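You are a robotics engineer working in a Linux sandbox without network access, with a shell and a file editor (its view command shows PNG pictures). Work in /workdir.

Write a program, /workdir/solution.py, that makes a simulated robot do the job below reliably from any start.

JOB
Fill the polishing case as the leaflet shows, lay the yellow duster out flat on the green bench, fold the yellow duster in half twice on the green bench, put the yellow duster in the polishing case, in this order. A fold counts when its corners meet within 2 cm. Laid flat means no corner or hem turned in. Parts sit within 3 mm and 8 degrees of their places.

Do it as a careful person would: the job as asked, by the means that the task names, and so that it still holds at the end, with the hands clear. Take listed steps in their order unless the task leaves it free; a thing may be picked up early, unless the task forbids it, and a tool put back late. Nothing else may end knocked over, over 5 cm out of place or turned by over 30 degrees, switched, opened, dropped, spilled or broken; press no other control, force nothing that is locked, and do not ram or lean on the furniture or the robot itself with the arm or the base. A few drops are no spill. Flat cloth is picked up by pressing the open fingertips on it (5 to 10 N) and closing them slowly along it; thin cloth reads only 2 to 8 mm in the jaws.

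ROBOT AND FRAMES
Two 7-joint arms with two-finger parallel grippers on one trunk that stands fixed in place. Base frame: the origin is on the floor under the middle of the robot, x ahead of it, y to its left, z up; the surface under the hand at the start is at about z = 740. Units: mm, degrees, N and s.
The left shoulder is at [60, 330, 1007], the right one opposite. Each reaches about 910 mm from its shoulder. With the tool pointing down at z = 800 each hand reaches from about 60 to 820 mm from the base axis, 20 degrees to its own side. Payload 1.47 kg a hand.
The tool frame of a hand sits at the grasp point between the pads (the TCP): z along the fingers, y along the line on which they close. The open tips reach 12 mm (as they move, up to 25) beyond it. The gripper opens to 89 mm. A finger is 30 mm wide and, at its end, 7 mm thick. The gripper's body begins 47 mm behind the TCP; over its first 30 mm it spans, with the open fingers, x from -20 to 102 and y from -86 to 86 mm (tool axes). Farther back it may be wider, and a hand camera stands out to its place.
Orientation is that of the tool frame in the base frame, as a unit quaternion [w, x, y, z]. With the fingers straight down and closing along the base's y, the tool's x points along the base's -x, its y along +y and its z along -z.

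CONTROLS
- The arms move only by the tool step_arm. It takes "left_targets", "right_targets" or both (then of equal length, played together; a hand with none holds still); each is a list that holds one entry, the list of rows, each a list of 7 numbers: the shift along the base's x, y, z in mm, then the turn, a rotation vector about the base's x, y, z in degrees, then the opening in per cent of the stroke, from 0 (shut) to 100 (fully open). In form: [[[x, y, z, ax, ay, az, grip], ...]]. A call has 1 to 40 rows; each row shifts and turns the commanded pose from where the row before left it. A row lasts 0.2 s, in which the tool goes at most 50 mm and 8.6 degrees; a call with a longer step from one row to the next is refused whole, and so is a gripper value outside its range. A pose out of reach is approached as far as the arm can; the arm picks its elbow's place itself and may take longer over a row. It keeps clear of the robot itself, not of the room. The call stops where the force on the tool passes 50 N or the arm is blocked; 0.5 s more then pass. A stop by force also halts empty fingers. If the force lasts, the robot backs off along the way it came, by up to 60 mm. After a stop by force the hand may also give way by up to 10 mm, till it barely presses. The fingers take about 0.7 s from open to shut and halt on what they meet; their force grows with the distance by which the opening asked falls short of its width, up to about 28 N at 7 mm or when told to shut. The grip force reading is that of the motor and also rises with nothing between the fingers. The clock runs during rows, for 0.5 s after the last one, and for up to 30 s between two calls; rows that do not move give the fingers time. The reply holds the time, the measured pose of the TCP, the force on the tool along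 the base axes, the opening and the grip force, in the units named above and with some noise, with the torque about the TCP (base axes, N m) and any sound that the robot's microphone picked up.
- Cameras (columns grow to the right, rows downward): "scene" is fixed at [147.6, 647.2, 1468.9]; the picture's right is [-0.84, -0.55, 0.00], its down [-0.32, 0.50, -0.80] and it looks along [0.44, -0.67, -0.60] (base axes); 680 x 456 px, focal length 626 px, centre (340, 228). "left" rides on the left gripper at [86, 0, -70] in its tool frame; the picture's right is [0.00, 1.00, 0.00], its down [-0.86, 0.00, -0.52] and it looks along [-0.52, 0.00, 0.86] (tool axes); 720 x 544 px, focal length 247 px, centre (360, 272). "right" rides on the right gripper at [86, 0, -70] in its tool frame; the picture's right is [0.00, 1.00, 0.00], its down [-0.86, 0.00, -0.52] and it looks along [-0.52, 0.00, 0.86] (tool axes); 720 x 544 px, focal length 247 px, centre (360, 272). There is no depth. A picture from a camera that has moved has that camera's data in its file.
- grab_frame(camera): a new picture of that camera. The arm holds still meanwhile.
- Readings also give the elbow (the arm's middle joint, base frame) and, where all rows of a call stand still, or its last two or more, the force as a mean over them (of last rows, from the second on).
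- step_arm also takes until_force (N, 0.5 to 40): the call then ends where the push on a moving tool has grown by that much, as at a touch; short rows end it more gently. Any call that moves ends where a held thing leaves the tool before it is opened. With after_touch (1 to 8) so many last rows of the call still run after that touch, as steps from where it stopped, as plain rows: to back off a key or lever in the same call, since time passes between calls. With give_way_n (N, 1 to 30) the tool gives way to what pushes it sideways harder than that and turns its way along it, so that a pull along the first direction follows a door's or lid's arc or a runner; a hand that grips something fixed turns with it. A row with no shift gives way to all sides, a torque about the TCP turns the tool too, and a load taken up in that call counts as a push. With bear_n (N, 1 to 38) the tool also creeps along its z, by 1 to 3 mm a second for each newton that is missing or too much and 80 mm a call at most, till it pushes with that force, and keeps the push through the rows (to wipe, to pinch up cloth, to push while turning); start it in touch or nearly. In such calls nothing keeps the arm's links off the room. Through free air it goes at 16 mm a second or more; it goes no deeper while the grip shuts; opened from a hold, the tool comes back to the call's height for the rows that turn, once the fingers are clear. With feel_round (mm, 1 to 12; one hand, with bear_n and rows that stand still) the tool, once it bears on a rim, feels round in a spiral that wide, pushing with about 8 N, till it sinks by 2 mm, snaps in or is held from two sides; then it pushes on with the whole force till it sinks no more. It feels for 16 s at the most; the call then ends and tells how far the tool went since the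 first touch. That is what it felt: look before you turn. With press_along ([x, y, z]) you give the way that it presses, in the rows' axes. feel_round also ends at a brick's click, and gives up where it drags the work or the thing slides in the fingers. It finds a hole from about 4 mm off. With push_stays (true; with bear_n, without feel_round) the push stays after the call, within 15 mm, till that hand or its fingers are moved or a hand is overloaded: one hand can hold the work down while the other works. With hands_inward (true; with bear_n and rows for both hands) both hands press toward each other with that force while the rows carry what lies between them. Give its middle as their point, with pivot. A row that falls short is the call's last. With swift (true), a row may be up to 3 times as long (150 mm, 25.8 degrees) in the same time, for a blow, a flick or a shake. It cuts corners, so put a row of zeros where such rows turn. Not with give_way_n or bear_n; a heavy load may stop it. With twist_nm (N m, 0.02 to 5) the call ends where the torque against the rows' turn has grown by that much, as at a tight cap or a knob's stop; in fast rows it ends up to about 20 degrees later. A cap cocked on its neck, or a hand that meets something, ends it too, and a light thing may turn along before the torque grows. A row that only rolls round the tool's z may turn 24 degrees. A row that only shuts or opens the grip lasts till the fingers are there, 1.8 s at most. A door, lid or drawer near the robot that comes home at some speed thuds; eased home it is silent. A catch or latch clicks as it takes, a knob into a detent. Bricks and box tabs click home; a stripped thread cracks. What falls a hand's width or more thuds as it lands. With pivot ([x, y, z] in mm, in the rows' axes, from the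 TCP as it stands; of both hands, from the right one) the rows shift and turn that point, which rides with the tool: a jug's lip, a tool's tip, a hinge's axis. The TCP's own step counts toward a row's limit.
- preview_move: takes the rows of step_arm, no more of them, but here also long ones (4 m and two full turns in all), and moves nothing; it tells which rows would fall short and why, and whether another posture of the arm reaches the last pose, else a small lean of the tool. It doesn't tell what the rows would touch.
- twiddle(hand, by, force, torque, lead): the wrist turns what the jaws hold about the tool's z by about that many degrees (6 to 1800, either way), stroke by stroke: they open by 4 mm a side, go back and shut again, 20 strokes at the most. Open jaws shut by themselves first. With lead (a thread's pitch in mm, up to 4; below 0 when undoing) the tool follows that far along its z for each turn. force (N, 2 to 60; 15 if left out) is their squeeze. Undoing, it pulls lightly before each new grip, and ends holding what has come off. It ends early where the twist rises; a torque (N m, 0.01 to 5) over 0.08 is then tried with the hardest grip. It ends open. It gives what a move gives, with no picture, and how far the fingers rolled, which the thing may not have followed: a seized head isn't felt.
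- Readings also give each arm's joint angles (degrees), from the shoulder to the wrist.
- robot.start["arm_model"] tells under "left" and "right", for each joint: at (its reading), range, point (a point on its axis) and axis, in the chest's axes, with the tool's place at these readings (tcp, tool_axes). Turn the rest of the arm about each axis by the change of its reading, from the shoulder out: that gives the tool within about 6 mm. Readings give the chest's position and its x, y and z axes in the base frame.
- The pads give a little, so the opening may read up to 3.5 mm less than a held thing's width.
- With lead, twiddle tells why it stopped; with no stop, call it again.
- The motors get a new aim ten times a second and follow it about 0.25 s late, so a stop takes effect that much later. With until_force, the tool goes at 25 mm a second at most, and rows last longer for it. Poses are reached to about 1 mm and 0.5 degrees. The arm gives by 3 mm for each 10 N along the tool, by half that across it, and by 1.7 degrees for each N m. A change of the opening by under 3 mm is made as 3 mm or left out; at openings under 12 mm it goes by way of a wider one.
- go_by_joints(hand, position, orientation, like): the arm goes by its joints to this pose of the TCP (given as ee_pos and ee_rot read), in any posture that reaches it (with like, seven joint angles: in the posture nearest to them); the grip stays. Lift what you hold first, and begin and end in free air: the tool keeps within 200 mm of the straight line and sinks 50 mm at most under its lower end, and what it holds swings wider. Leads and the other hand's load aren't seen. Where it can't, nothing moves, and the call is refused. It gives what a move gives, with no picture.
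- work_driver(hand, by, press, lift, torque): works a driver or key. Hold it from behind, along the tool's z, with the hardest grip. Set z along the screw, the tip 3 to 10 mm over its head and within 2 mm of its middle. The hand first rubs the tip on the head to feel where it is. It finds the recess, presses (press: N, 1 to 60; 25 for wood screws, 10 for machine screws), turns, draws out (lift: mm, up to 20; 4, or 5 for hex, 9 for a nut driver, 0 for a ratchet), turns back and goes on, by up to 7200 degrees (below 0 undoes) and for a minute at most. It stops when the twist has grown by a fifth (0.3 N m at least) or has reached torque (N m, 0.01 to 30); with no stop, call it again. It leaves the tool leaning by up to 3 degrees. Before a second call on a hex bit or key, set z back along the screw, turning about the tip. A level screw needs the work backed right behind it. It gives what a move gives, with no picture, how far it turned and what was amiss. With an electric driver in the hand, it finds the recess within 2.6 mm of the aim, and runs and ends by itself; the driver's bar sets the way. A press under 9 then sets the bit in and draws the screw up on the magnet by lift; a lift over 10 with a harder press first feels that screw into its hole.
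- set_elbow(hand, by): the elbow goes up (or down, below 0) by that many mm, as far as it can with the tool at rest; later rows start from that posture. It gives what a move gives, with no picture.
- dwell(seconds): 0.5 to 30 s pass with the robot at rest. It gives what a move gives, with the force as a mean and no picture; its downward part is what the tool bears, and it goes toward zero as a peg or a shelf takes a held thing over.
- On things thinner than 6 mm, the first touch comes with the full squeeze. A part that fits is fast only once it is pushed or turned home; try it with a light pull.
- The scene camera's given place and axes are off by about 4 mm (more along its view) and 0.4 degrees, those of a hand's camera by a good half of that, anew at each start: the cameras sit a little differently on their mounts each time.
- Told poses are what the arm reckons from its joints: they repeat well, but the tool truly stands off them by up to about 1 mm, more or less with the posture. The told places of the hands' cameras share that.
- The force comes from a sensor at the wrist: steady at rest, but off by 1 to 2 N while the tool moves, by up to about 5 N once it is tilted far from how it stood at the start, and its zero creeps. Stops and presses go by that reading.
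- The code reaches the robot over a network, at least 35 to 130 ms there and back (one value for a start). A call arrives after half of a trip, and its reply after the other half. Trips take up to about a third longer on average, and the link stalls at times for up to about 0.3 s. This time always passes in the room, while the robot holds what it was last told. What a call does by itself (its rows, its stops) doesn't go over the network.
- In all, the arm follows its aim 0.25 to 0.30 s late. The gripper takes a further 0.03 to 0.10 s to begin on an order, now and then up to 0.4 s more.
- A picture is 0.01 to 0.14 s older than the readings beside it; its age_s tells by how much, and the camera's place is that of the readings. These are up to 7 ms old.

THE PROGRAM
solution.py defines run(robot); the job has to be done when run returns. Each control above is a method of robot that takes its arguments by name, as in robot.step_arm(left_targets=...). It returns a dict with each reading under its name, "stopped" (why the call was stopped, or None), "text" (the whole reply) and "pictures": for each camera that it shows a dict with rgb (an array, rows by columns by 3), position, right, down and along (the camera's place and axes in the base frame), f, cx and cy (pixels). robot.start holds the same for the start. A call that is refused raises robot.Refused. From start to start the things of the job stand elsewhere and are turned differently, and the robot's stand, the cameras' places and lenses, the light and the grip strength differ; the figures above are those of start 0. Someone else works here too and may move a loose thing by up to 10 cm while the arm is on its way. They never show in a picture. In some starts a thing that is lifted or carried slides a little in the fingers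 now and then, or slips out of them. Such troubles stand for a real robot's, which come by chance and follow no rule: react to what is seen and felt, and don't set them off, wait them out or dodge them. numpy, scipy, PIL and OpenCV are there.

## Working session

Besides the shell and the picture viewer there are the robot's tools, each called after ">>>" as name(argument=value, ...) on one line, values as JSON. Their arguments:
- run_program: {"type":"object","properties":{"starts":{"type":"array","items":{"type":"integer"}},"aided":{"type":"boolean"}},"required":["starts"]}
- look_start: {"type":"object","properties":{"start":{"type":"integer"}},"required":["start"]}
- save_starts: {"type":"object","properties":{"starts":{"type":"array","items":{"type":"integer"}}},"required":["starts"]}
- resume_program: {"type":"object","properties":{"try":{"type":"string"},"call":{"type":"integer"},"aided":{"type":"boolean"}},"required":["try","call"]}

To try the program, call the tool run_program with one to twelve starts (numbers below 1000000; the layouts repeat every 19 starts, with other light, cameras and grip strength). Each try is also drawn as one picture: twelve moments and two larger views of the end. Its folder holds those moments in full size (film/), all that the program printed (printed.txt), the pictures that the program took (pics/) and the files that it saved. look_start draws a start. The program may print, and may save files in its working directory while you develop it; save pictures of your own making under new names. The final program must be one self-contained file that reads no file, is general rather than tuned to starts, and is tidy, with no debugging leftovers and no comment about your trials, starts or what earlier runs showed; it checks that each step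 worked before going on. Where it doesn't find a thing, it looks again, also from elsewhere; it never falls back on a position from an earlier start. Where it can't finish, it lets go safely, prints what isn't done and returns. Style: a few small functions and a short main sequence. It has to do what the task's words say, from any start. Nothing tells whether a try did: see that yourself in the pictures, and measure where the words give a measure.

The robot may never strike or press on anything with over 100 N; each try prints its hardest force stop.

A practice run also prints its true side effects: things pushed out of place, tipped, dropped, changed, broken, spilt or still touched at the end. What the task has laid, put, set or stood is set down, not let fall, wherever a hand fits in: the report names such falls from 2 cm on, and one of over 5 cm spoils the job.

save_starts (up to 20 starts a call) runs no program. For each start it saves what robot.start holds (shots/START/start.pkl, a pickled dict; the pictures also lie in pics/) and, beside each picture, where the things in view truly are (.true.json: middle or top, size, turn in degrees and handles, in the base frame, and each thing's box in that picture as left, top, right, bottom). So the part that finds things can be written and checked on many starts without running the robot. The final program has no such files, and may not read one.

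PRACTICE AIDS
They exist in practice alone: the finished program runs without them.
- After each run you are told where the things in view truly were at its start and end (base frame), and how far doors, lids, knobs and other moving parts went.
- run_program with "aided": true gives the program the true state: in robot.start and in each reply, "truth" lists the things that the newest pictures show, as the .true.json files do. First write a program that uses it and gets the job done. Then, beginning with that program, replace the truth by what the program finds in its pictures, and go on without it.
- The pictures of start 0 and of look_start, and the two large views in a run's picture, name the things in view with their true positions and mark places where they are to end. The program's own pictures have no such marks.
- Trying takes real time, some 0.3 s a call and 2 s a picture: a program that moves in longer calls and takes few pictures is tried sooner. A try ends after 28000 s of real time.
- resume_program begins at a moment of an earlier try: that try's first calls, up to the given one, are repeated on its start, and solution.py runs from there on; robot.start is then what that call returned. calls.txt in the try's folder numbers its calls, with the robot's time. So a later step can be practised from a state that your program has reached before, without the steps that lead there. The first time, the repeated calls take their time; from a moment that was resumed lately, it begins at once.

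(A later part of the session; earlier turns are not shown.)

```bash
cd /workdir; cat src/a_core.py; echo ------; cat src/b_see.py
```

```text
"""Fill the polishing case, lay the duster flat, fold it twice and put it in the case.

Lengths are in mm and angles in degrees, in the base frame. A hand's pose is that of the point
between its shut fingertips. At yaw 0 the hand's camera is on the robot's side; lean tips the hand
toward its camera, tilt turns it so that one finger stands lower than the other.
"""
import itertools

import cv2
import numpy as np
from scipy import ndimage, optimize
from scipy.spatial.transform import Rotation

BENCH = 740.0       # height of the bench top
TIP = 24.0          # shut fingertips beyond the TCP
OPEN = 88.8         # widest gap of the jaws
HANDS = ('left', 'right')
SHOULDER = {'left': np.array([60.0, 330.0]), 'right': np.array([60.0, -330.0])}
KEEP = np.nan       # in a pose: leave this value as it is


class Trouble(Exception):
    """A step did not come out as it should."""


# ---------------------------------------------------------------- geometry

def unit(v):
    return np.asarray(v, float) / np.linalg.norm(v)


def heading(v):
    return np.degrees(np.arctan2(v[1], v[0]))


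def toward(angle):
    return np.array([np.cos(np.radians(angle)), np.sin(np.radians(angle))])


def left_of(v):
    return np.array([-v[1], v[0]])


def pose(xy=(KEEP, KEEP), z=KEEP, yaw=KEEP, lean=0.0, tilt=0.0, gap=KEEP):
    return np.array([xy[0], xy[1], z, yaw, lean, tilt, gap], float)


def stay(gap=KEEP):
    return pose(lean=KEEP, tilt=KEEP, gap=gap)


def attitude(p):
    return Rotation.from_euler('ZXY', [p[3], p[5], 180 - p[4]], degrees=True)


def pose_of(point, turn, gap=KEEP):
    yaw, tilt, lean = (turn * Rotation.from_euler('y', 180, degrees=True)).as_euler('ZXY', degrees=True)
    return pose(point, point[2], yaw, -lean, tilt, gap)


def place(points, p):
    """Points given in a pose's own axes (z down, y along the closing line), in the base frame."""
    return p[:3] + attitude(p).apply(np.array(points, float))


def offset(p, shift=(0, 0, 0), spin=0.0, gap=KEEP):
    """The pose shifted along its own axes and spun round its own z."""
    return pose_of(place(shift, p), attitude(p) * Rotation.from_euler('z', spin, degrees=True), gap)


def carried(p, before, after):
    """Where p gets to when it is fixed to something that goes from one pose to another."""
    turn = attitude(after) * attitude(before).inv()
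    return pose_of(after[:3] + turn.apply(p[:3] - before[:3]), turn * attitude(p))


def tcp(p):
    return place([0, 0, -TIP], p)


def wrist_yaw(hand, xy, yaw):
    """The same yaw, counted so that the wrist never rolls through its end stop."""
    stop = heading(xy - SHOULDER[hand])
    return stop + (yaw - stop) % 360


# ---------------------------------------------------------------- robot

class View:
    """A picture with its camera's geometry."""

    def __init__(self, picture, error=(0, 0, 0)):
        self.rgb = np.asarray(picture['rgb'], np.float32)
        self.axes = np.array([picture[k] for k in ('right', 'down', 'along')], float)
        self.origin = np.array(picture['position'], float) - error
        self.focal, self.centre = picture['f'], np.array([picture['cx'], picture['cy']]) - 0.5

    def pixels(self, points):
        local = (np.asarray(points, float) - self.origin) @ self.axes.T
        return local[..., :2] / np.maximum(local[..., 2:], 1) * self.focal + self.centre

    def on_level(self, pixels, z):
        """Where these pixels' rays meet the level z."""
        local = (np.asarray(pixels, float) - self.centre) / self.focal
        rays = local @ self.axes[:2] + self.axes[2]
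        return self.origin[:2] + rays[..., :2] * (z - self.origin[2]) / np.minimum(rays[..., 2:], -1e-3)

    def sample(self, image, points, outside=0):
        """The image's values at a grid of points in space."""
        where = self.pixels(points).astype(np.float32)
        return cv2.remap(image, where[..., 0], where[..., 1], cv2.INTER_LINEAR, borderValue=[outside] * 3)


def grid(low, high, z, step=1.0):
    xs, ys = (np.arange(a, b, step) for a, b in zip(low, high))
    return np.stack(np.meshgrid(xs, ys, [z], indexing='ij'), -1)[:, :, 0]


class Rig:
    """The two arms, driven by poses."""

    def __init__(self, robot):
        self.robot, self.state = robot, robot.start
        self.asked = {h: self.gap(h) for h in HANDS}
        self.camera_error = {h: np.zeros(3) for h in HANDS}      # in the tool's axes

    def gap(self, hand):
        return self.state[hand + '_finger_gap']

    def force(self, hand):
        return np.array(self.state[hand + '_force'])

    def at(self, hand):
        turn = Rotation.from_quat(np.roll(self.state[hand + '_ee_rot'], -1))
        p = pose_of(self.state[hand + '_ee_pos'] + turn.apply([0, 0, TIP]), turn, self.asked[hand])
        p[3] = wrist_yaw(hand, p[:2], p[3])
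        return p

    def path(self, ways, speed):
        """For each hand the poses, row by row, through its waypoints; the hands keep in step."""
        path = {h: [self.at(h)] for h in ways}
        for goals in zip(*ways.values()):
            legs = {}
            for hand, goal in zip(ways, goals):
                start = path[hand][-1]
                goal = np.where(np.isnan(goal), start, goal)
                goal[3] = wrist_yaw(hand, goal[:2], goal[3])
                legs[hand] = start, goal
            count = int(max(max(np.linalg.norm(b[:3] - a[:3]) / speed, np.linalg.norm(b[3:6] - a[3:6]) / 7.5)
                            for a, b in legs.values())) + 1
            for hand, (a, b) in legs.items():
                path[hand] += [np.append(a[:6] + (b - a)[:6] * (k + 1) / count, b[6]) for k in range(count)]
        return path

    def play(self, path, **options):
        rows = {h: [[*(tcp(b) - tcp(a)), *(attitude(b) * attitude(a).inv()).as_rotvec(degrees=True),
                     np.clip(100 * b[6] / OPEN, 0, 100)] for a, b in zip(p, p[1:])] for h, p in path.items()}
        for first in range(0, max(map(len, rows.values())), 40):
            part = {h + '_targets': [np.array(r[first:first + 40]).tolist()] for h, r in rows.items()}
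            self.state = self.robot.step_arm(**part, **options)
            if self.state['stopped']:
                break
        self.asked.update({h: p[-1][6] for h, p in path.items()})
        return self.state['stopped']

    def move(self, ways, speed=40.0, **options):
        """Move the hands through their waypoints, at most `speed` mm a row. Returns why it stopped.

        A slow move goes on once more after a stop by a force that does not last.
        """
        path = self.path(ways, speed)
        stopped = self.play(path, **options)
        if stopped and 'force' in stopped and speed <= 30 and not options:
            note('force stop', stopped)
            done = np.argmin(sum(np.linalg.norm((p[:-1] - self.at(h))[:, :6], axis=1) for h, p in path.items()))
            stopped = self.play(self.path({h: p[done + 1:] for h, p in path.items()}, speed))
        missed = [h for h, p in path.items() if np.linalg.norm(self.at(h)[:3] - p[-1][:3]) > 15]
        if missed and not options:
            raise Trouble(f'the {missed[0]} hand did not get there: {stopped or "out of reach"}')
        return stopped

    def go(self, hand, *way, **options):
        return self.move({hand: way}, **options)

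    def press(self, hands, force):
        self.move({h: [stay()] * 3 for h in hands}, bear_n=force)

    def rise(self, hands, z):
        self.move({h: [pose(z=max(z, self.at(h)[2]), lean=KEEP, tilt=KEEP)] for h in hands})

    def unwind(self, hand, goal):
        """Go to a pose by the joints, into the plain elbow-up posture."""
        side = 1 if hand == 'right' else -1
        azimuth = heading(goal[:2] - SHOULDER[hand])
        like = [side * azimuth, 10, 0, 110, 0, 65, side * (180 - (goal[3] - azimuth) % 360)]
        self.state = self.robot.go_by_joints(hand=hand, position=tcp(goal).tolist(), like=np.array(like).tolist(),
                                             orientation=np.roll(attitude(goal).as_quat(), 1).tolist())

    def look(self, hand):
        self.go(hand, stay(), stay(), stay())
        picture = self.robot.grab_frame(camera=hand)['pictures'][hand]
        return View(picture, attitude(self.at(hand)).apply(self.camera_error[hand]))

    def look_from(self, hand, xy, z, yaw):
        """A picture with the camera straight over xy and the fingertips at z."""
        self.rise([hand], z)
        self.go(hand, pose(xy + 86 * toward(yaw), KEEP, yaw), pose(z=z))
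        return self.look(hand)

    def calibrate(self, hand, yaw, seen, seen_opposite, height_error=0.0):
        """Learn the camera's offset from one point's place as seen at this yaw and at the opposite one."""
        error = np.append((seen - seen_opposite) / 2, height_error)
        self.camera_error[hand] += attitude(pose(yaw=yaw)).inv().apply(error)

    def look_down(self, hand, xy, height, yaw):
        """A picture from that height over the bench, with xy in the part that the fingers leave free."""
        spot = xy + toward(yaw) * (86 - 0.22 * height)
        reach = spot - SHOULDER[hand]
        spot = SHOULDER[hand] + unit(reach) * min(np.linalg.norm(reach), 560)
        self.go(hand, pose(spot, BENCH + height - 70 - TIP, yaw, gap=OPEN))
        return self.look(hand)


REST = {'left': pose((420, 400), 1000, 270, gap=OPEN), 'right': pose((420, -300), 1000, 90, gap=OPEN)}


def park(rig, hand):
    rig.rise([hand], 900)
    rig.go(hand, REST[hand])

------

# ---------------------------------------------------------------- seeing

def tint(view, name):
    """A picture that runs from 0 to 1 as the view takes on that colour."""
    r, g, b = np.moveaxis(np.log(cv2.GaussianBlur(view.rgb, (0, 0), 0.7) + 4), -1, 0)
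    score = {'red': (r - g - 0.45) / 0.3,
             'blue': (b - g - 0.05) / 0.3,
             'white': (b - 4.5 - 1.5 * np.maximum(r - b - 0.1, 0) - 2 * np.maximum(g - r, 0)) / 0.8,
             'brown': (r - g - 0.12) / 0.15,
             'green': (g - r) / 0.12}[name]
    return np.clip(score, 0, 1)


def box(x, y, size, middle=(0, 0)):
    """Distance outside a rectangle; below 0 within it."""
    return np.maximum(np.abs(x - middle[0]) - size[0] / 2, np.abs(y - middle[1]) - size[1] / 2)


def ring(inner, outer):
    return lambda x, y: np.abs(np.hypot(x, y) - (inner + outer) / 2) - (outer - inner) / 2


def match(view, marks, reach, points, yaws):
    """Where on a level grid the marks, a shape for each colour, stand out most: (contrast, pose)."""
    step = points[1, 0, 0] - points[0, 0, 0]
    pictures = {colour: view.sample(tint(view, colour), points) for colour in marks}
    span = step * np.arange(-(reach // step), reach // step + 1)
    x, y = np.meshgrid(span, span, indexing='ij')
    found = []
    for yaw in yaws:
        (c, s), contrast = toward(yaw), 1.0
        for colour, shape in marks.items():
            distance = shape(-c * x - s * y, c * y - s * x)
            body, border = distance < 0, (distance > 0) & (distance < 3 + 2 * step)
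            contrast = np.minimum(contrast, cv2.filter2D(pictures[colour], -1, body / body.sum() - border / border.sum()))
        best = np.unravel_index(contrast.argmax(), contrast.shape)
        found.append((contrast[best], pose(points[best], points[best][2], yaw)))
    return max(found, key=lambda f: f[0])


def loop(*corners):
    """A closed outline as points 3 mm apart."""
    ends = zip(corners, corners[1:] + corners[:1])
    sides = [np.linspace(a, b, int(np.linalg.norm(np.subtract(b, a)) / 3), endpoint=False) for a, b in ends]
    return np.vstack(sides + [corners[:1]])


def rectangle(size, middle=(0, 0), z=0):
    return loop(*[(middle[0] + i * size[0] / 2, middle[1] + j * size[1] / 2, z)
                  for i, j in ((1, 1), (-1, 1), (-1, -1), (1, -1))])


def circle(radius):
    return np.insert(radius * toward(np.linspace(0, 360, 49)).T, 2, 0, axis=1)


def fit(views, outlines, start, spans):
    """The pose, within about spans of start, that lays the outlines on the views' edges: (their strength, pose)."""
    pieces = np.vstack([np.stack([o[:-1], o[1:]], 1) for o in outlines]).reshape(-1, 3)
    slopes = [np.gradient(cv2.GaussianBlur(np.sqrt(v.rgb), (0, 0), 1.0), axis=(1, 0)) for v in views]
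    moves = np.eye(len(spans), 7)[np.nonzero(spans)] * np.pad(spans, (0, 7 - len(spans)))

    def misfit(amounts):
        points, total = place(pieces, start + amounts @ moves), 0.0
        for view, slope in zip(views, slopes):
            ends = view.pixels(points).reshape(-1, 2, 2)
            run, middle = ends[:, 1] - ends[:, 0], ends.mean(1)[None].astype(np.float32)
            run /= np.linalg.norm(run, axis=1, keepdims=True) + 1e-9
            gx, gy = (cv2.remap(g, middle, None, cv2.INTER_LINEAR)[0] for g in slope)
            total -= np.sqrt(np.linalg.norm(gx * run[:, 1:] - gy * run[:, :1], axis=1) + 0.05).mean()
        return total

    trials = np.random.default_rng(0).triangular(-1, 0, 1, (2000, len(moves)))
    simplex = np.eye(len(moves) + 1, len(moves), -1) / 6
    fits = [optimize.minimize(misfit, t, method='Nelder-Mead', options=dict(initial_simplex=t + simplex, xatol=0.005))
            for t in sorted(trials, key=misfit)[:12]]
    best = min(fits, key=lambda f: f.fun)
    return -best.fun / len(views), start + best.x @ moves
```

```bash
cd /workdir; cat src/c_case.py
```

```text
# ---------------------------------------------------------------- the case and its parts

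RIM, INLAY = 784.0, 774.0       # heights of the case's rim and of the inlay on which the parts stand
PLACES = {'blue': (4.5, 98), 'red': (-36, 98), 'white': (-76.5, 98), 'wheel': (62, 98)}
CASE = [rectangle((208, 300)), rectangle((196, 90), (0, 99)), rectangle((196, 192), (0, -48)),
        *[rectangle((32, 40), PLACES[name], -3) for name in ('blue', 'red', 'white')]]
UPRIGHT, WHEEL = (22, 30, 62), (54, 54, 20)
BAR_SIZES = [UPRIGHT, (62, 30, 22), (62, 22, 30)]
OVER = 880.0                    # fingertips at this height carry a part clear over the others


class Case:
    """The case's pose (x away from the robot, y to the right) and the x of the bench's front edge."""

    def __init__(self, rig):
        self.find(rig)
        spot = self.at(*PLACES['red'])
        one, other = (fit([rig.look_from('right', spot, OVER, yaw)], CASE, self.pose, (12, 12, 10, 2))[1] for yaw in (270, 90))
        rig.calibrate('right', 270, one[:2], other[:2], (one[2] + other[2]) / 2 - RIM)
        self.pose = pose((one[:2] + other[:2]) / 2, RIM, other[3])
        note('calibrated', one, other, rig.camera_error['right'])

    def at(self, x, y):
        return place((x, y, 0), self.pose)[:2]

    def find(self, rig):
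        def wood(x, y):
            return np.maximum(box(x, y, (208, 300)), -box(x, y, (196, 90), (0, 99)))

        for xy in (560, -270), (640, -350), (480, -100), (560, -500):
            view = rig.look_from('right', xy, 1120, 180)
            contrast, self.pose = match(view, {'brown': wood}, 200, grid((200, -750), (850, 200), RIM, 3), range(140, 221, 2))
            lane = grid(self.pose[:2] + (-400, 170), self.pose[:2] + (-100, 380), BENCH)
            beyond = np.median(view.sample(tint(view, 'green'), lane), axis=1) < 0.4
            note('case', contrast, self.pose)
            if contrast > 0.4 and beyond.any():
                self.front = lane[beyond][:, 0, 0].max()
                return
        raise Trouble('the case is not to be seen')

    def measure(self, view):
        """Take the case's pose anew from a close picture. False if the case is not about where it was."""
        strength, found = fit([view], CASE, self.pose, (8, 8, 3, 2))
        note('measure', strength, found, found - self.pose)
        if strength > 0.55:
            self.pose = pose(found, RIM, found[3])
        return strength > 0.55


class Part:
    """A bar or the wheel; its pose is that of its top face's middle."""

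    def __init__(self, name, size, where):
        self.name, self.size, self.pose = name, size, where
        self.upright = size in (UPRIGHT, WHEEL)

    def top(self):
        if self.name == 'wheel':
            return [circle(27), circle(13.5)]
        return [rectangle(np.subtract(self.size[:2], 0.4))]

    def seat(self, case):
        return pose(case.at(*PLACES[self.name]), INLAY + self.size[2], case.pose[3])

    def seated(self, case):
        off = self.pose - self.seat(case)
        return self.upright and np.linalg.norm(off[:2]) < 3.5 and abs(off[2]) < 7


def sight(view, name, low, high, step):
    """The likeliest place of a part within a box: (contrast, part)."""
    found = []
    for size, base in itertools.product([WHEEL] if name == 'wheel' else BAR_SIZES, (BENCH, BENCH + 12, INLAY)):
        if name == 'wheel':
            marks, yaws = {'white': ring(13.5, 27), 'brown': ring(6.5, 13.5)}, [180]
        else:
            marks, yaws = {name: lambda x, y: box(x, y, size)}, range(90, 270, 10)
        contrast, where = match(view, marks, 44, grid(low, high, base + size[2], step), yaws)
        found.append((contrast, Part(name, size, where)))
    return max(found, key=lambda f: f[0])


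def inspect(rig, name, xy):
    """Measure a part from straight above; None if it is not near xy."""
    for _ in range(3):
        view = rig.look_from('right', xy, OVER, 90)
        contrast, part = sight(view, name, xy - 60, xy + 60, 1)
        off, xy = np.linalg.norm(part.pose[:2] - xy), part.pose[:2]
        note('inspect', name, contrast, off, part.size)
        if contrast < 0.4:
            break
        if off < 9 and name == 'wheel':
            views = [view, rig.look_from('right', xy - (0, 80), OVER, 90)]
            _, top = fit(views, part.top(), part.pose, (5, 5, 16, 0, 28, 28))
            slant = (place((0, 0, 10), top) - top[:3])[:2]
            part.upright = np.linalg.norm(slant) < 1.2
            part.pose = pose(top[:2] + slant * (not part.upright), top[2], heading(slant))
            return part
        if off < 9 and contrast > 0.6:
            _, part.pose = fit([view], part.top(), part.pose, (3, 3, 16, 8))
            return part
    return None


def survey(rig, case, names):
    """Look over the bench, from one place after another, until all these parts are found."""
    parts, y = {}, case.pose[1]
    for camera in (20, -230), (20, 20), (230, -200), (230, 60), (20, -420), (20, 220):
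        view = rig.look_from('right', (case.front + camera[0], y + camera[1]), 1040, 90)
        low, high = (case.front + 8, y + camera[1] - 110), (min(case.pose[0] + 98, case.front + camera[0] + 150), y + camera[1] + 230)
        for name in [n for n in names if n not in parts]:
            contrast, part = sight(view, name, low, high, 2)
            note('survey', name, contrast, part.pose)
            part = contrast > 0.3 and inspect(rig, name, part.pose[:2])
            if part:
                parts[name] = part
        if len(parts) == len(names):
            return parts
    raise Trouble(f'not to be seen: {", ".join(n for n in names if n not in parts)}')


def best_grip(part, others, case):
    """The grip with room round the fingers: the hand's pose, and whether the part can go in when held so."""
    around = np.vstack([place(np.vstack(CASE), case.pose)] + [place(p.top()[0], p.pose) for p in others if p is not part])
    grips = []
    for spin in range(0, 360, 180 if not part.upright else 15 if part.name == 'wheel' else 90):
        width = part.size[1 if spin % 180 == 0 else 0]
        hold = offset(part.pose, (0, 0, min(26, 0.65 * part.size[2])), spin, width + 12)
        x, y, z = attitude(hold).inv().apply(around - hold[:3]).T
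        room = np.max([np.abs(x) - 15, np.abs(y) - hold[6] / 2 - 7 + 0.35 * z, z], axis=0).min()
        roll = abs((hold[3] - heading(hold[:2] - SHOULDER['right'])) % 360 - 180)
        ready = part.upright and width == part.size[1]
        if roll < 155:
            grips.append((min(room, 8) + 7 * ready - roll / 100, hold, ready))
    return max(grips, key=lambda g: g[0])[1:]


def take(rig, hold):
    """Come in along the fingers, grip and lift. Returns the hand's pose at the grip."""
    near = offset(hold, (0, 0, -34), gap=hold[6])
    rig.go('right', pose(near, OVER, near[3], gap=hold[6]), near, stay())
    if rig.go('right', hold, until_force=8):
        note('touched', rig.at('right') - hold)
        rig.go('right', offset(rig.at('right'), (0, 0, -2)))
    rig.go('right', stay(0), stay(), stay())
    gripped = rig.at('right')
    note('shut', rig.gap('right'))
    if abs(rig.gap('right') - (hold[6] - 12)) > 7:
        release(rig)
        raise Trouble('the fingers did not shut on the part')
    rig.rise(['right'], OVER)
    if rig.gap('right') < 10:
        raise Trouble('the part has slipped')
    return gripped


def release(rig):
    rig.go('right', stay(rig.gap('right') + 12), stay())
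    rig.rise(['right'], OVER)


def set_down(rig, spot, lean=0.0):
    """Lower what the hand holds till it touches the bench, and let go."""
    rig.rise(['right'], OVER)
    rig.go('right', pose(spot, OVER, 180, lean), pose(z=BENCH + 70, lean=lean), stay(), stay())
    rig.go('right', pose(z=BENCH + 3, lean=lean), until_force=4)
    note('set down', rig.at('right'))
    release(rig)


def stand_up(rig, spot, width):
    """Take the bar that lies at this spot slantwise by its near end, and swing it upright."""
    take(rig, pose(spot - (12, 0), BENCH + 14, 180, -50, gap=width + 12))
    set_down(rig, spot, 40)


def insert(rig, case, part, gripped):
    """Bring the held part over its place and push it home."""
    for _ in range(3):
        home = carried(gripped, part.pose, part.seat(case))
        rig.go('right', pose(home, OVER, *home[3:]))
        if case.measure(rig.look('right')):
            break
        case.find(rig)
    t = TRUTH.get((NAMES[part.name], False))
    note('held', t and (np.array(t['centre']) - place((0, 0, part.size[2] / 2), carried(part.pose, gripped, rig.at('right'))), t['tilt']))
    home = carried(gripped, part.pose, part.seat(case))
    rig.go('right', pose(home, home[2] + (44 if part.name == 'wheel' else 28), *home[3:]), stay(), stay())
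    rig.go('right', pose(home, home[2] - 9, *home[3:]), until_force=10)
    note('down', rig.at('right')[:3] - home[:3])
    if rig.at('right')[2] > home[2] + 6:
        rig.go('right', stay(), stay(), bear_n=12, feel_round=4)
        note('felt', rig.at('right')[:3] - home[:3])
    if rig.at('right')[2] > home[2] + 6 or rig.gap('right') < 10:
        raise Trouble('the part does not go in')
    release(rig)


def fit_part(rig, case, parts, name):
    """Bring one part to its place; after each go, look where it is."""
    clearing = np.array([case.front + 130, case.pose[1] - 290])
    for _ in range(8):
        part = parts[name] = inspect(rig, name, parts[name].pose[:2]) or survey(rig, case, [name])[name]
        note(name, part.size, part.pose, part.pose[:3] - truth(name))
        if part.seated(case):
            return
        hold, ready = best_grip(part, parts.values(), case)
        note('grip', ready, hold)
        part.pose[3] = hold[3]
        try:
            gripped = take(rig, hold)
            if ready:
                insert(rig, case, part, gripped)
                part.pose = part.seat(case)
            else:
                part.pose[:2] = clearing
                set_down(rig, clearing)
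                if part.size not in (UPRIGHT, WHEEL):
                    stand_up(rig, clearing, part.size[1])
        except Trouble as e:
            report(rig, e)
            if rig.asked['right'] == 0 and rig.gap('right') > 10:
                part.pose[:2] = clearing
                set_down(rig, clearing)
            rig.rise(['right'], 940)
            rig.unwind('right', REST['right'])
    raise Trouble(f'the {name} part is not in its place')


def fill_case(rig, case):
    parts = survey(rig, case, PLACES)
    for name in PLACES:
        fit_part(rig, case, parts, name)
```

```bash
cd /workdir; cat src/d_cloth.py; echo -----; cat dev/hook.py; echo -----; cat dev/x.py; cat dev/b.sh; cat dev/last.sh; cat dev/mont.py
```

```text
# ---------------------------------------------------------------- the duster

SIDE = 300.0        # the duster's edge
BITE = 48.0         # length of cloth that a pinch gathers


class Site:
    """Where the duster is laid out (its near right corner) and where its folded strip goes (the middle)."""

    def __init__(self, rig, case):
        y = case.pose[1]
        view = rig.look_from('right', (case.front + 100, y + 130), 1040, 90)
        lane = grid((case.front + 45, y + 60), (case.front + 110, y + 300), BENCH + 8)
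        taken = np.median(view.sample(tint(view, 'green'), lane), axis=0) < 0.3
        self.front, self.free_from = case.front, lane[0, taken, 1].max(initial=y + 150) + 5
        x = min(case.front + 40, 375)
        self.corner = np.array([x, max(self.free_from + 30, -60)])
        self.strip = np.array([x + 160, max(self.free_from + 65, -25) + 75])
        note('site', self.front - case.pose[0], self.free_from - y)


def yellow(rgb):
    """Above 0 on the duster, below 0 on the green bench and on grey things."""
    r, g, b = np.moveaxis(rgb, -1, 0)
    return (np.minimum(r, 1.25 * g) - b) / (r + g + b + 30) - 0.09


def duster_patch(view, low, high, z=BENCH + 2):
    """The duster's silhouette within a box, as points a millimetre apart, and whether all of it shows."""
    points = grid(low, high, z)
    score = view.sample(yellow(cv2.GaussianBlur(view.rgb, (0, 0), 0.7)), points, outside=-1)
    labels, _ = ndimage.label(ndimage.binary_opening(score > 0, iterations=2))
    votes = np.bincount(labels[score > 0.16], minlength=2)[1:]
    if votes.max() < 2500:
        return None, False
    patch = ndimage.binary_fill_holes(labels == votes.argmax() + 1)
    patch = ndimage.binary_dilation(patch, iterations=4, mask=patch | (score > 0))
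    columns, rows = view.pixels(points[patch]).T
    height, width = view.rgb.shape[:2]
    whole = min(columns.min(), rows.min(), width - columns.max(), 0.56 * height - rows.max()) > 3
    return points[patch][:, :2], whole


def find_duster(rig, site, guess, height=450, yaw=270):
    """Look at the duster from above until all of it is in the picture."""
    others = [site.corner + (300, 400), site.corner + (150, 100), site.corner + (300, 200)]
    for _ in range(5):
        view = rig.look_down('left', guess, height, yaw)
        patch, whole = duster_patch(view, (site.front + 1, site.free_from), site.corner + (720, 620))
        if whole:
            return patch
        if patch is None and not others:
            break
        guess = others.pop() if patch is None else (patch.min(0) + patch.max(0)) / 2
        height = min(height + 50, 520)
    raise Trouble('the duster is not to be seen')


def corners_of(patch):
    """The four corners of a silhouette, anticlockwise from the near right one."""
    hull = cv2.approxPolyDP(cv2.convexHull(patch.astype(np.float32)), 3, True)[:, 0].astype(float)
    bulk = [np.mean(np.linalg.norm(patch - p, axis=1) < 25) * len(patch) / (np.pi * 25 ** 2) for p in hull]

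    def merit(pick):
        return cv2.contourArea(hull[list(pick)].astype(np.float32)) * (1 - np.mean([bulk[i] for i in pick]))

    if len(hull) < 4:
        raise Trouble('the duster shows no four corners')
    corners = hull[list(max(itertools.combinations(range(len(hull)), 4), key=merit))]
    return np.roll(corners, -corners.sum(1).argmin(), axis=0)


def inside(patch, corner):
    """A spot for the fingertips just inside a corner."""
    return corner + 28 * unit(patch[np.linalg.norm(patch - corner, axis=1) < 35].mean(0) - corner)


def edge_along(patch, start, direction, width=12):
    """The silhouette's last point on the line from start in that direction."""
    offsets = patch - start
    lane = offsets[np.abs(offsets @ left_of(direction)) < width] @ direction
    if not len(lane):
        raise Trouble('the duster has lost its shape')
    return start + direction * np.sort(lane)[-min(len(lane), 6)]


def slide(rig, strokes):
    """Press the shut fingertips on the cloth and draw it from one spot to another."""
    rig.move({h: [pose(a, 860, REST[h][3], gap=0), pose(a, BENCH + 4)] for h, (a, _) in strokes.items()})
    rig.press(strokes, 4)
    rig.move({h: [pose(b)] for h, (_, b) in strokes.items()}, speed=12, bear_n=4)
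    rig.rise(strokes, 860)


def lay_flat(rig, site):
    """Draw the corners out to those of a square until the duster covers all of it. Returns its silhouette."""
    square = site.corner + np.array([(0, 0), (SIDE, 0), (SIDE, SIDE), (0, SIDE)])
    spots = square + 20 * np.array([(1, 1), (-1, 1), (-1, -1), (1, -1)])
    guess = site.corner + (330, 350)
    for _ in range(9):
        patch = find_duster(rig, site, guess)
        corners = corners_of(patch)
        off = np.linalg.norm(corners - square, axis=1)
        if off.max() < 7 and len(patch) > 0.94 * SIDE ** 2:
            return patch
        grips = np.array([inside(patch, c) for c in corners])
        goals = np.where(off[:, None] < 25, grips + square - corners, spots)
        if np.linalg.norm(grips[0] - SHOULDER['right']) > 670:
            slide(rig, {'left': (grips[0], spots[0] + (60, 40))})
            guess = spots[0] + (170, 150)
            continue
        left, right = (3, 0) if off[[0, 3]].max() > min(15, off[[1, 2]].max()) else (2, 1)
        slide(rig, {'left': (grips[left], goals[left]), 'right': (grips[right], goals[right])})
        park(rig, 'right')
        guess = square.mean(0)
    raise Trouble('the duster does not lie flat')


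def closing(start, slip=0.0):
    """Waypoints on which the jaws shut slowly from this pose; the hand goes `slip` mm along its closing line."""
    gaps = [*np.arange(start[6] - 6, 15, -6), 0, 0, 0]
    along = left_of(toward(start[3])) * slip / start[6]
    tilts = [np.clip(start[5] * (start[6] + 7) / (g + 7), -5, 5) for g in gaps]
    return [pose(start[:2] + along * (start[6] - g), KEEP, start[3], start[4], t, g) for g, t in zip(gaps, tilts)]


def pinch(rig, starts, force, slips=None):
    """Set the open fingertips on the cloth, press and gather it between them."""
    rig.move({h: [pose(p, BENCH + 50, *p[3:]), pose(p, BENCH + 3 + 0.26 * p[4], *p[3:])] for h, p in starts.items()})
    rig.press(starts, force)
    rig.move({h: closing(p, slips[h] if slips else 0) for h, p in starts.items()}, bear_n=force)
    if min(rig.gap(h) for h in starts) < 1:
        raise Trouble('the pinch caught no cloth')


def together(rig, *stages, **options):
    """Move both hands; each stage is a pair of poses, left and right."""
    return rig.move(dict(zip(HANDS, zip(*stages))), **options)


def fold_first(rig, site, patch):
    """Lift the duster by its middle line, turn it, and lay it down with the fold toward the case."""
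    corners = corners_of(patch)
    ends = (corners[2] + corners[3]) / 2, (corners[0] + corners[1]) / 2
    line = unit(ends[0] - ends[1])
    ends = edge_along(patch, ends[0], line) - 19 * line, edge_along(patch, ends[1], -line) + 19 * line
    middle, half = (ends[0] + ends[1]) / 2, np.linalg.norm(ends[0] - ends[1]) / 2

    def hands(xy, z, angle, gap=KEEP):
        return [pose(xy + side * half * toward(angle), z, angle + 180, gap=gap) for side in (1, -1)]

    start, angle = heading(line), 8.0
    across = -left_of(toward(angle))
    crease = site.strip + 75 * across
    hang = crease - 230 * across
    together(rig, hands(middle, 900, start, BITE))
    pinch(rig, dict(zip(HANDS, hands(middle, BENCH, start, BITE))), 7)
    together(rig, *[hands(middle + (hang - middle) * k, 905, start + (angle - start) * k)
                    for k in np.linspace(0, 1, 6)], speed=20)
    probe(rig, 'hang1')
    together(rig, *[hands(crease - across * s, z, angle)
                    for s, z in ((230, 905), (230, 892), (120, 870), (30, 800), (0, 758))], speed=30)
    together(rig, hands(crease, 758, angle, 50), speed=15)
    together(rig, hands(crease + across * 10, 820, angle), speed=30)
    together(rig, [pose(site.strip + (60, 130), 960, 270), pose(site.strip + (-100, -150), 960, 100)])


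def fold_second(rig, patch):
    """Take the strip's far end, both layers, and lay it over on the near end."""
    corners = corners_of(patch)
    way = unit(corners[3] - corners[2])
    across = left_of(way)
    width = (edge_along(patch, corners[2] + way * 30, across) - corners[2]) @ across
    lanes = {'left': 25, 'right': width - 22}
    far = {h: edge_along(patch, corners[2] + across * lanes[h], -way, 15) for h in HANDS}
    near = {h: edge_along(patch, corners[3] + across * lanes[h], way) for h in HANDS}
    yaw = {'left': heading(across), 'right': heading(-across)}
    lean, ahead = {'left': 0, 'right': 10}, {'left': -1, 'right': 1}
    G = P['G']
    shift = across * P['aside']

    def hands(share, z, tilt, more=0.0, gap=KEEP, spread=5):
        """Poses at that share of the way, `more` mm further on, pointing back by tilt."""
        return [pose(far[h] + (near[h] + shift - far[h]) * share + way * more, z, yaw[h], lean[h] + spread, -tilt * ahead[h], gap)
                for h in HANDS]

    starts = dict(zip(HANDS, hands(0, BENCH, 0, G / 2 - 3, G, 0)))
    starts['left'][5] = -1.9
    rig.move({h: [pose(p[:2] + toward(p[3]) * -40, 860, *p[3:])] for h, p in starts.items()})
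    pinch(rig, starts, 11, {h: ahead[h] * G / 2 for h in HANDS})
    together(rig, hands(0, 790, 0, G + 8), speed=12)
    probe(rig, 'lift2')
    together(rig, hands(0.32, 830, 0), hands(0.5, 843, 5), hands(0.68, 820, 20), hands(1, 768, 40, -P['short']), speed=12)
    together(rig, hands(1, 768, 40, -P['short'], 40), speed=12)
    together(rig, hands(1, 808, 40, 40 - P['short']), speed=8)
    together(rig, hands(1, 830, 0, -70, 0), speed=30)
    probe(rig, 'let2')
    rig.go('right', pose(near['right'] + across * 100, 900, yaw['right']))
    rig.go('left', *[pose(near['left'] + way * s, z) for s, z in ((-70, 750), (20, 748), (20, 860))], speed=10)


def put_in_case(rig, case, patch):
    """Take the folded duster by the first fold and draw it in over the case's wall."""
    corners = corners_of(patch)
    along = unit(corners[1] - corners[0])
    inward = left_of(along)
    edge = edge_along(patch, corners[0] + along * 38, -inward)
    aside = (edge - patch.mean(0)) @ along
    start = pose(edge + inward * 15, BENCH, heading(along) + 180, gap=38)
    rig.go('right', pose(start, 880, start[3], gap=38))
    pinch(rig, {'right': start}, 5, {'right': -19})
    rig.go('right', pose(edge + inward * 50, 805), pose(edge + inward * 95, 910), speed=12)
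    way = [(223, 910), (195, 876), (135, 846), (45, 811), (-4, 778)]
    rig.go('right', *[pose(case.at(aside, -s), z, case.pose[3]) for s, z in way], speed=12)
    rig.go('right', stay(36), pose(z=830), speed=12)
-----

import os, re
TRUTH = {}
NAMES = {'blue': 'blue compound bar', 'red': 'red compound bar', 'white': 'white compound bar', 'wheel': 'hard buffing wheel'}
def fmt(a):
    if isinstance(a, np.ndarray): return str([round(float(v), 1) for v in a.ravel() if not np.isnan(v)])
    if isinstance(a, tuple): return ' '.join(map(fmt, a))
    if isinstance(a, (float, np.floating)): return '%.2f' % a
    return str(a)
QUIET = ()
def note(*a):
    line = ' '.join(map(fmt, a))
    open('notes.txt', 'a').write(line + '\n')
    if a[0] in LOUD: print(line)
LOUD = ('felt', 'touched', 'force stop')
class Spy:
    def __init__(s, r): s.r = r
    def __getattr__(s, k): return getattr(s.r, k)
    def grab_frame(s, **kw):
        rep = s.r.grab_frame(**kw)
        for t in rep.get('truth', []): TRUTH[t['name'], 'top' in t] = t
        return rep
def truth(name):
    t = TRUTH.get((NAMES[name], False))
    return np.full(3, np.nan) if t is None else np.array([*t['centre'][:2], t['foot_top_z'][1]])
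def TC(): return np.array(TRUTH['yellow duster', False]['own_corners'], float)
def tc(tag, patch=None):
    if ('yellow duster', False) not in TRUTH: return
    c = TC(); sp = max(np.linalg.norm(a - b) for a in c for b in c)
    if tag == 'flat': s = 'seen-true %s area %.2f' % ((corners_of(patch) - c[:, :2]).round().astype(int).tolist(), len(patch) / 9e4)
    elif tag.startswith('fold1'):
        e = unit((c[2] + c[3] - c[0] - c[1])[:2]); f = lambda v: (round(v[:2] @ e), round(v[:2] @ left_of(e)))
        s = 'bottom-top near %s far %s len %.0f' % (f(c[1] - c[0]), f(c[2] - c[3]), np.linalg.norm(c[3] - c[0]))
    else: s = 'spread %.0f T1,T2,B2 - B1 %s' % (sp, (c[[0, 3, 2]] - c[1]).round().astype(int).tolist())
    print(tag, s)
RUN, START = map(int, re.search(r'(\d+)_start(\d+)', os.getcwd()).groups())
def report(rig, e):
    note('TROUBLE', e); print('TROUBLE', e, [rig.at(h).round().astype(int).tolist() for h in HANDS], [l[60:] for l in rig.state['text'].split('\n') if 'reach' in l])
P = dict(G=56, short=39, aside=4)
AIDED = [False]
def probe(rig, tag):
    if not AIDED[0]: return
    rig.robot.grab_frame(camera='left'); c = TC(); g = '%.1f %.1f' % (rig.gap('left'), rig.gap('right'))
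    if tag == 'hang1': print(tag, g, 'B-T z near %.0f far %.0f' % (c[1, 2] - c[0, 2], c[2, 2] - c[3, 2]))
    elif tag == 'lift2': print(tag, g, 'B2, T2 - tips', (c[2:] - rig.at('left')[:3]).round().astype(int).tolist())
    elif tag == 'let2': tc(tag)
-----
def run(robot):
    rig = Rig(Spy(robot)); AIDED[0] = 'truth' in robot.start
    try:
        for h in HANDS: rig.unwind(h, REST[h])
        case = Case(rig)
        fill_case(rig, case); print('FILLED')
        site = Site(rig, case); park(rig, 'right')
        patch = lay_flat(rig, site)
        one, other = (find_duster(rig, site, patch.mean(0), 400, yaw) for yaw in (90, 270))
        rig.calibrate('left', 90, one.mean(0), other.mean(0)); print('left error', rig.camera_error['left'].round(1))
        patch = other + (one.mean(0) - other.mean(0)) / 2; tc('flat', patch)
        fold_first(rig, site, patch)
        patch = find_duster(rig, site, site.strip, 300); tc('fold1')
        fold_second(rig, patch)
        patch = find_duster(rig, site, site.strip - (70, 0), 300); tc('fold2')
        park(rig, 'left')
        put_in_case(rig, case, patch)
        rig.look_from('right', case.at(0, -20), 950, 90); tc('case')
        park(rig, 'right')
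    except Trouble as e: report(rig, e)
#!/bin/bash
cd /workdir; cat src/a_core.py src/b_see.py src/c_case.py src/d_cloth.py dev/hook.py dev/x.py > solution.py; python3 -m py_compile solution.py && ls -d runs/* | tail -1
#!/bin/bash
# usage: last.sh cols scale [sed range]
d=$(ls -d runs/* | tail -1); echo $d
python3 dev/mont.py dev/a.png $1 $2 $(ls $d/pics/*.png | grep -v 000_ | sed -n "${3:-1,\$}p")
import sys, cv2, numpy as np
out=sys.argv[1]; cols=int(sys.argv[2]); sc=float(sys.argv[3]); fs=sys.argv[4:]
ims=[]
for f in fs:
    im=cv2.imread(f); im=cv2.resize(im,None,fx=sc,fy=sc,interpolation=cv2.INTER_AREA if sc<1 else cv2.INTER_CUBIC)
    cv2.putText(im,f.split('/')[-1][:-4],(5,18),0,0.6,(0,0,255),2); ims.append(im)
H=max(i.shape[0] for i in ims); W=max(i.shape[1] for i in ims)
ims=[cv2.copyMakeBorder(i,0,H-i.shape[0],0,W-i.shape[1],0) for i in ims]
while len(ims)%cols: ims.append(np.zeros_like(ims[0]))
cv2.imwrite(out,np.vstack([np.hstack(ims[i:i+cols]) for i in range(0,len(ims),cols)]))
```

```bash
cd /workdir; ls runs/084_start37 runs/084_start37/film; ls runs/084_start37/pics | tail -12; cat runs/084_start37/printed.txt; tail -45 runs/084_start37/calls.txt; python3 dev/mont.py dev/a.png 2 1 $(ls runs/084_start37/pics/*.png | tail -4)
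```

```text
runs/084_start37:
calls.txt
film
film.png
notes.txt
pics
printed.txt
solution.py

runs/084_start37/film:
00_0s.png
01_22s.png
02_50s.png
03_72s.png
04_95s.png
05_129s.png
06_184s.png
07_229s.png
08_287s.png
09_359s.png
10_448s.png
11_530s.png
309_left.json
309_left.png
316_left.json
316_left.png
323_left.json
323_left.png
328_left.json
328_left.png
333_left.json
333_left.png
348_right.json
348_right.png
felt [0.2, 0.0, 0.5]
touched [0.5, -0.2, 9.5, 0.2, -0.2, -0.2, 0.0]
TROUBLE the fingers did not shut on the part [[420, 400, 1000, 270, 0, 0, 89], [391, -456, 880, 156, 0, 0, 12]] []
FILLED
left error [-2.8 -1.   0. ]
flat seen-true [[-1, 1], [-3, -1], [0, -3], [2, 0]] area 0.98
hang1 2.4 2.4 B-T z near 5 far -1
fold1 bottom-top near (4, -13) far (4, -5) len 303
lift2 4.0 12.0 B2, T2 - tips [[-2, 22, -4], [-2, 25, 4]]
let2 spread 11 T1,T2,B2 - B1 [[-7, 9, 0], [-7, 7, 4], [-3, 5, 4]]
fold2 spread 11 T1,T2,B2 - B1 [[-7, 9, 0], [-7, 7, 4], [-3, 5, 4]]
case spread 141 T1,T2,B2 - B1 [[-22, 8, 0], [-38, -108, 18], [-76, -117, 18]]
262 426.1 s grab_frame
263 431.9 s step_arm
264 433.5 s step_arm
265 434.8 s step_arm
266 442.6 s step_arm
267 448.0 s step_arm
268 448.1 s grab_frame
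269 451.3 s step_arm
270 452.2 s step_arm
271 453.4 s step_arm
272 457.2 s step_arm
273 458.9 s step_arm
274 460.9 s step_arm
275 461.0 s grab_frame
276 464.1 s step_arm
277 465.9 s step_arm
278 467.1 s step_arm
279 470.1 s step_arm
280 471.8 s step_arm
281 471.8 s grab_frame
282 478.4 s step_arm
283 480.0 s step_arm
284 482.3 s step_arm
285 484.4 s step_arm
286 484.5 s grab_frame
287 485.9 s step_arm
288 492.8 s step_arm
289 494.2 s step_arm
290 495.4 s step_arm
291 495.5 s grab_frame
292 496.5 s step_arm
293 499.0 s step_arm
294 502.0 s step_arm
295 503.7 s step_arm
296 504.9 s step_arm
297 506.8 s step_arm
298 510.6 s step_arm
299 518.2 s step_arm
300 520.3 s step_arm
301 521.7 s step_arm
302 525.1 s step_arm
303 526.4 s step_arm
304 526.4 s grab_frame
305 527.3 s step_arm
306 529.5 s step_arm
```

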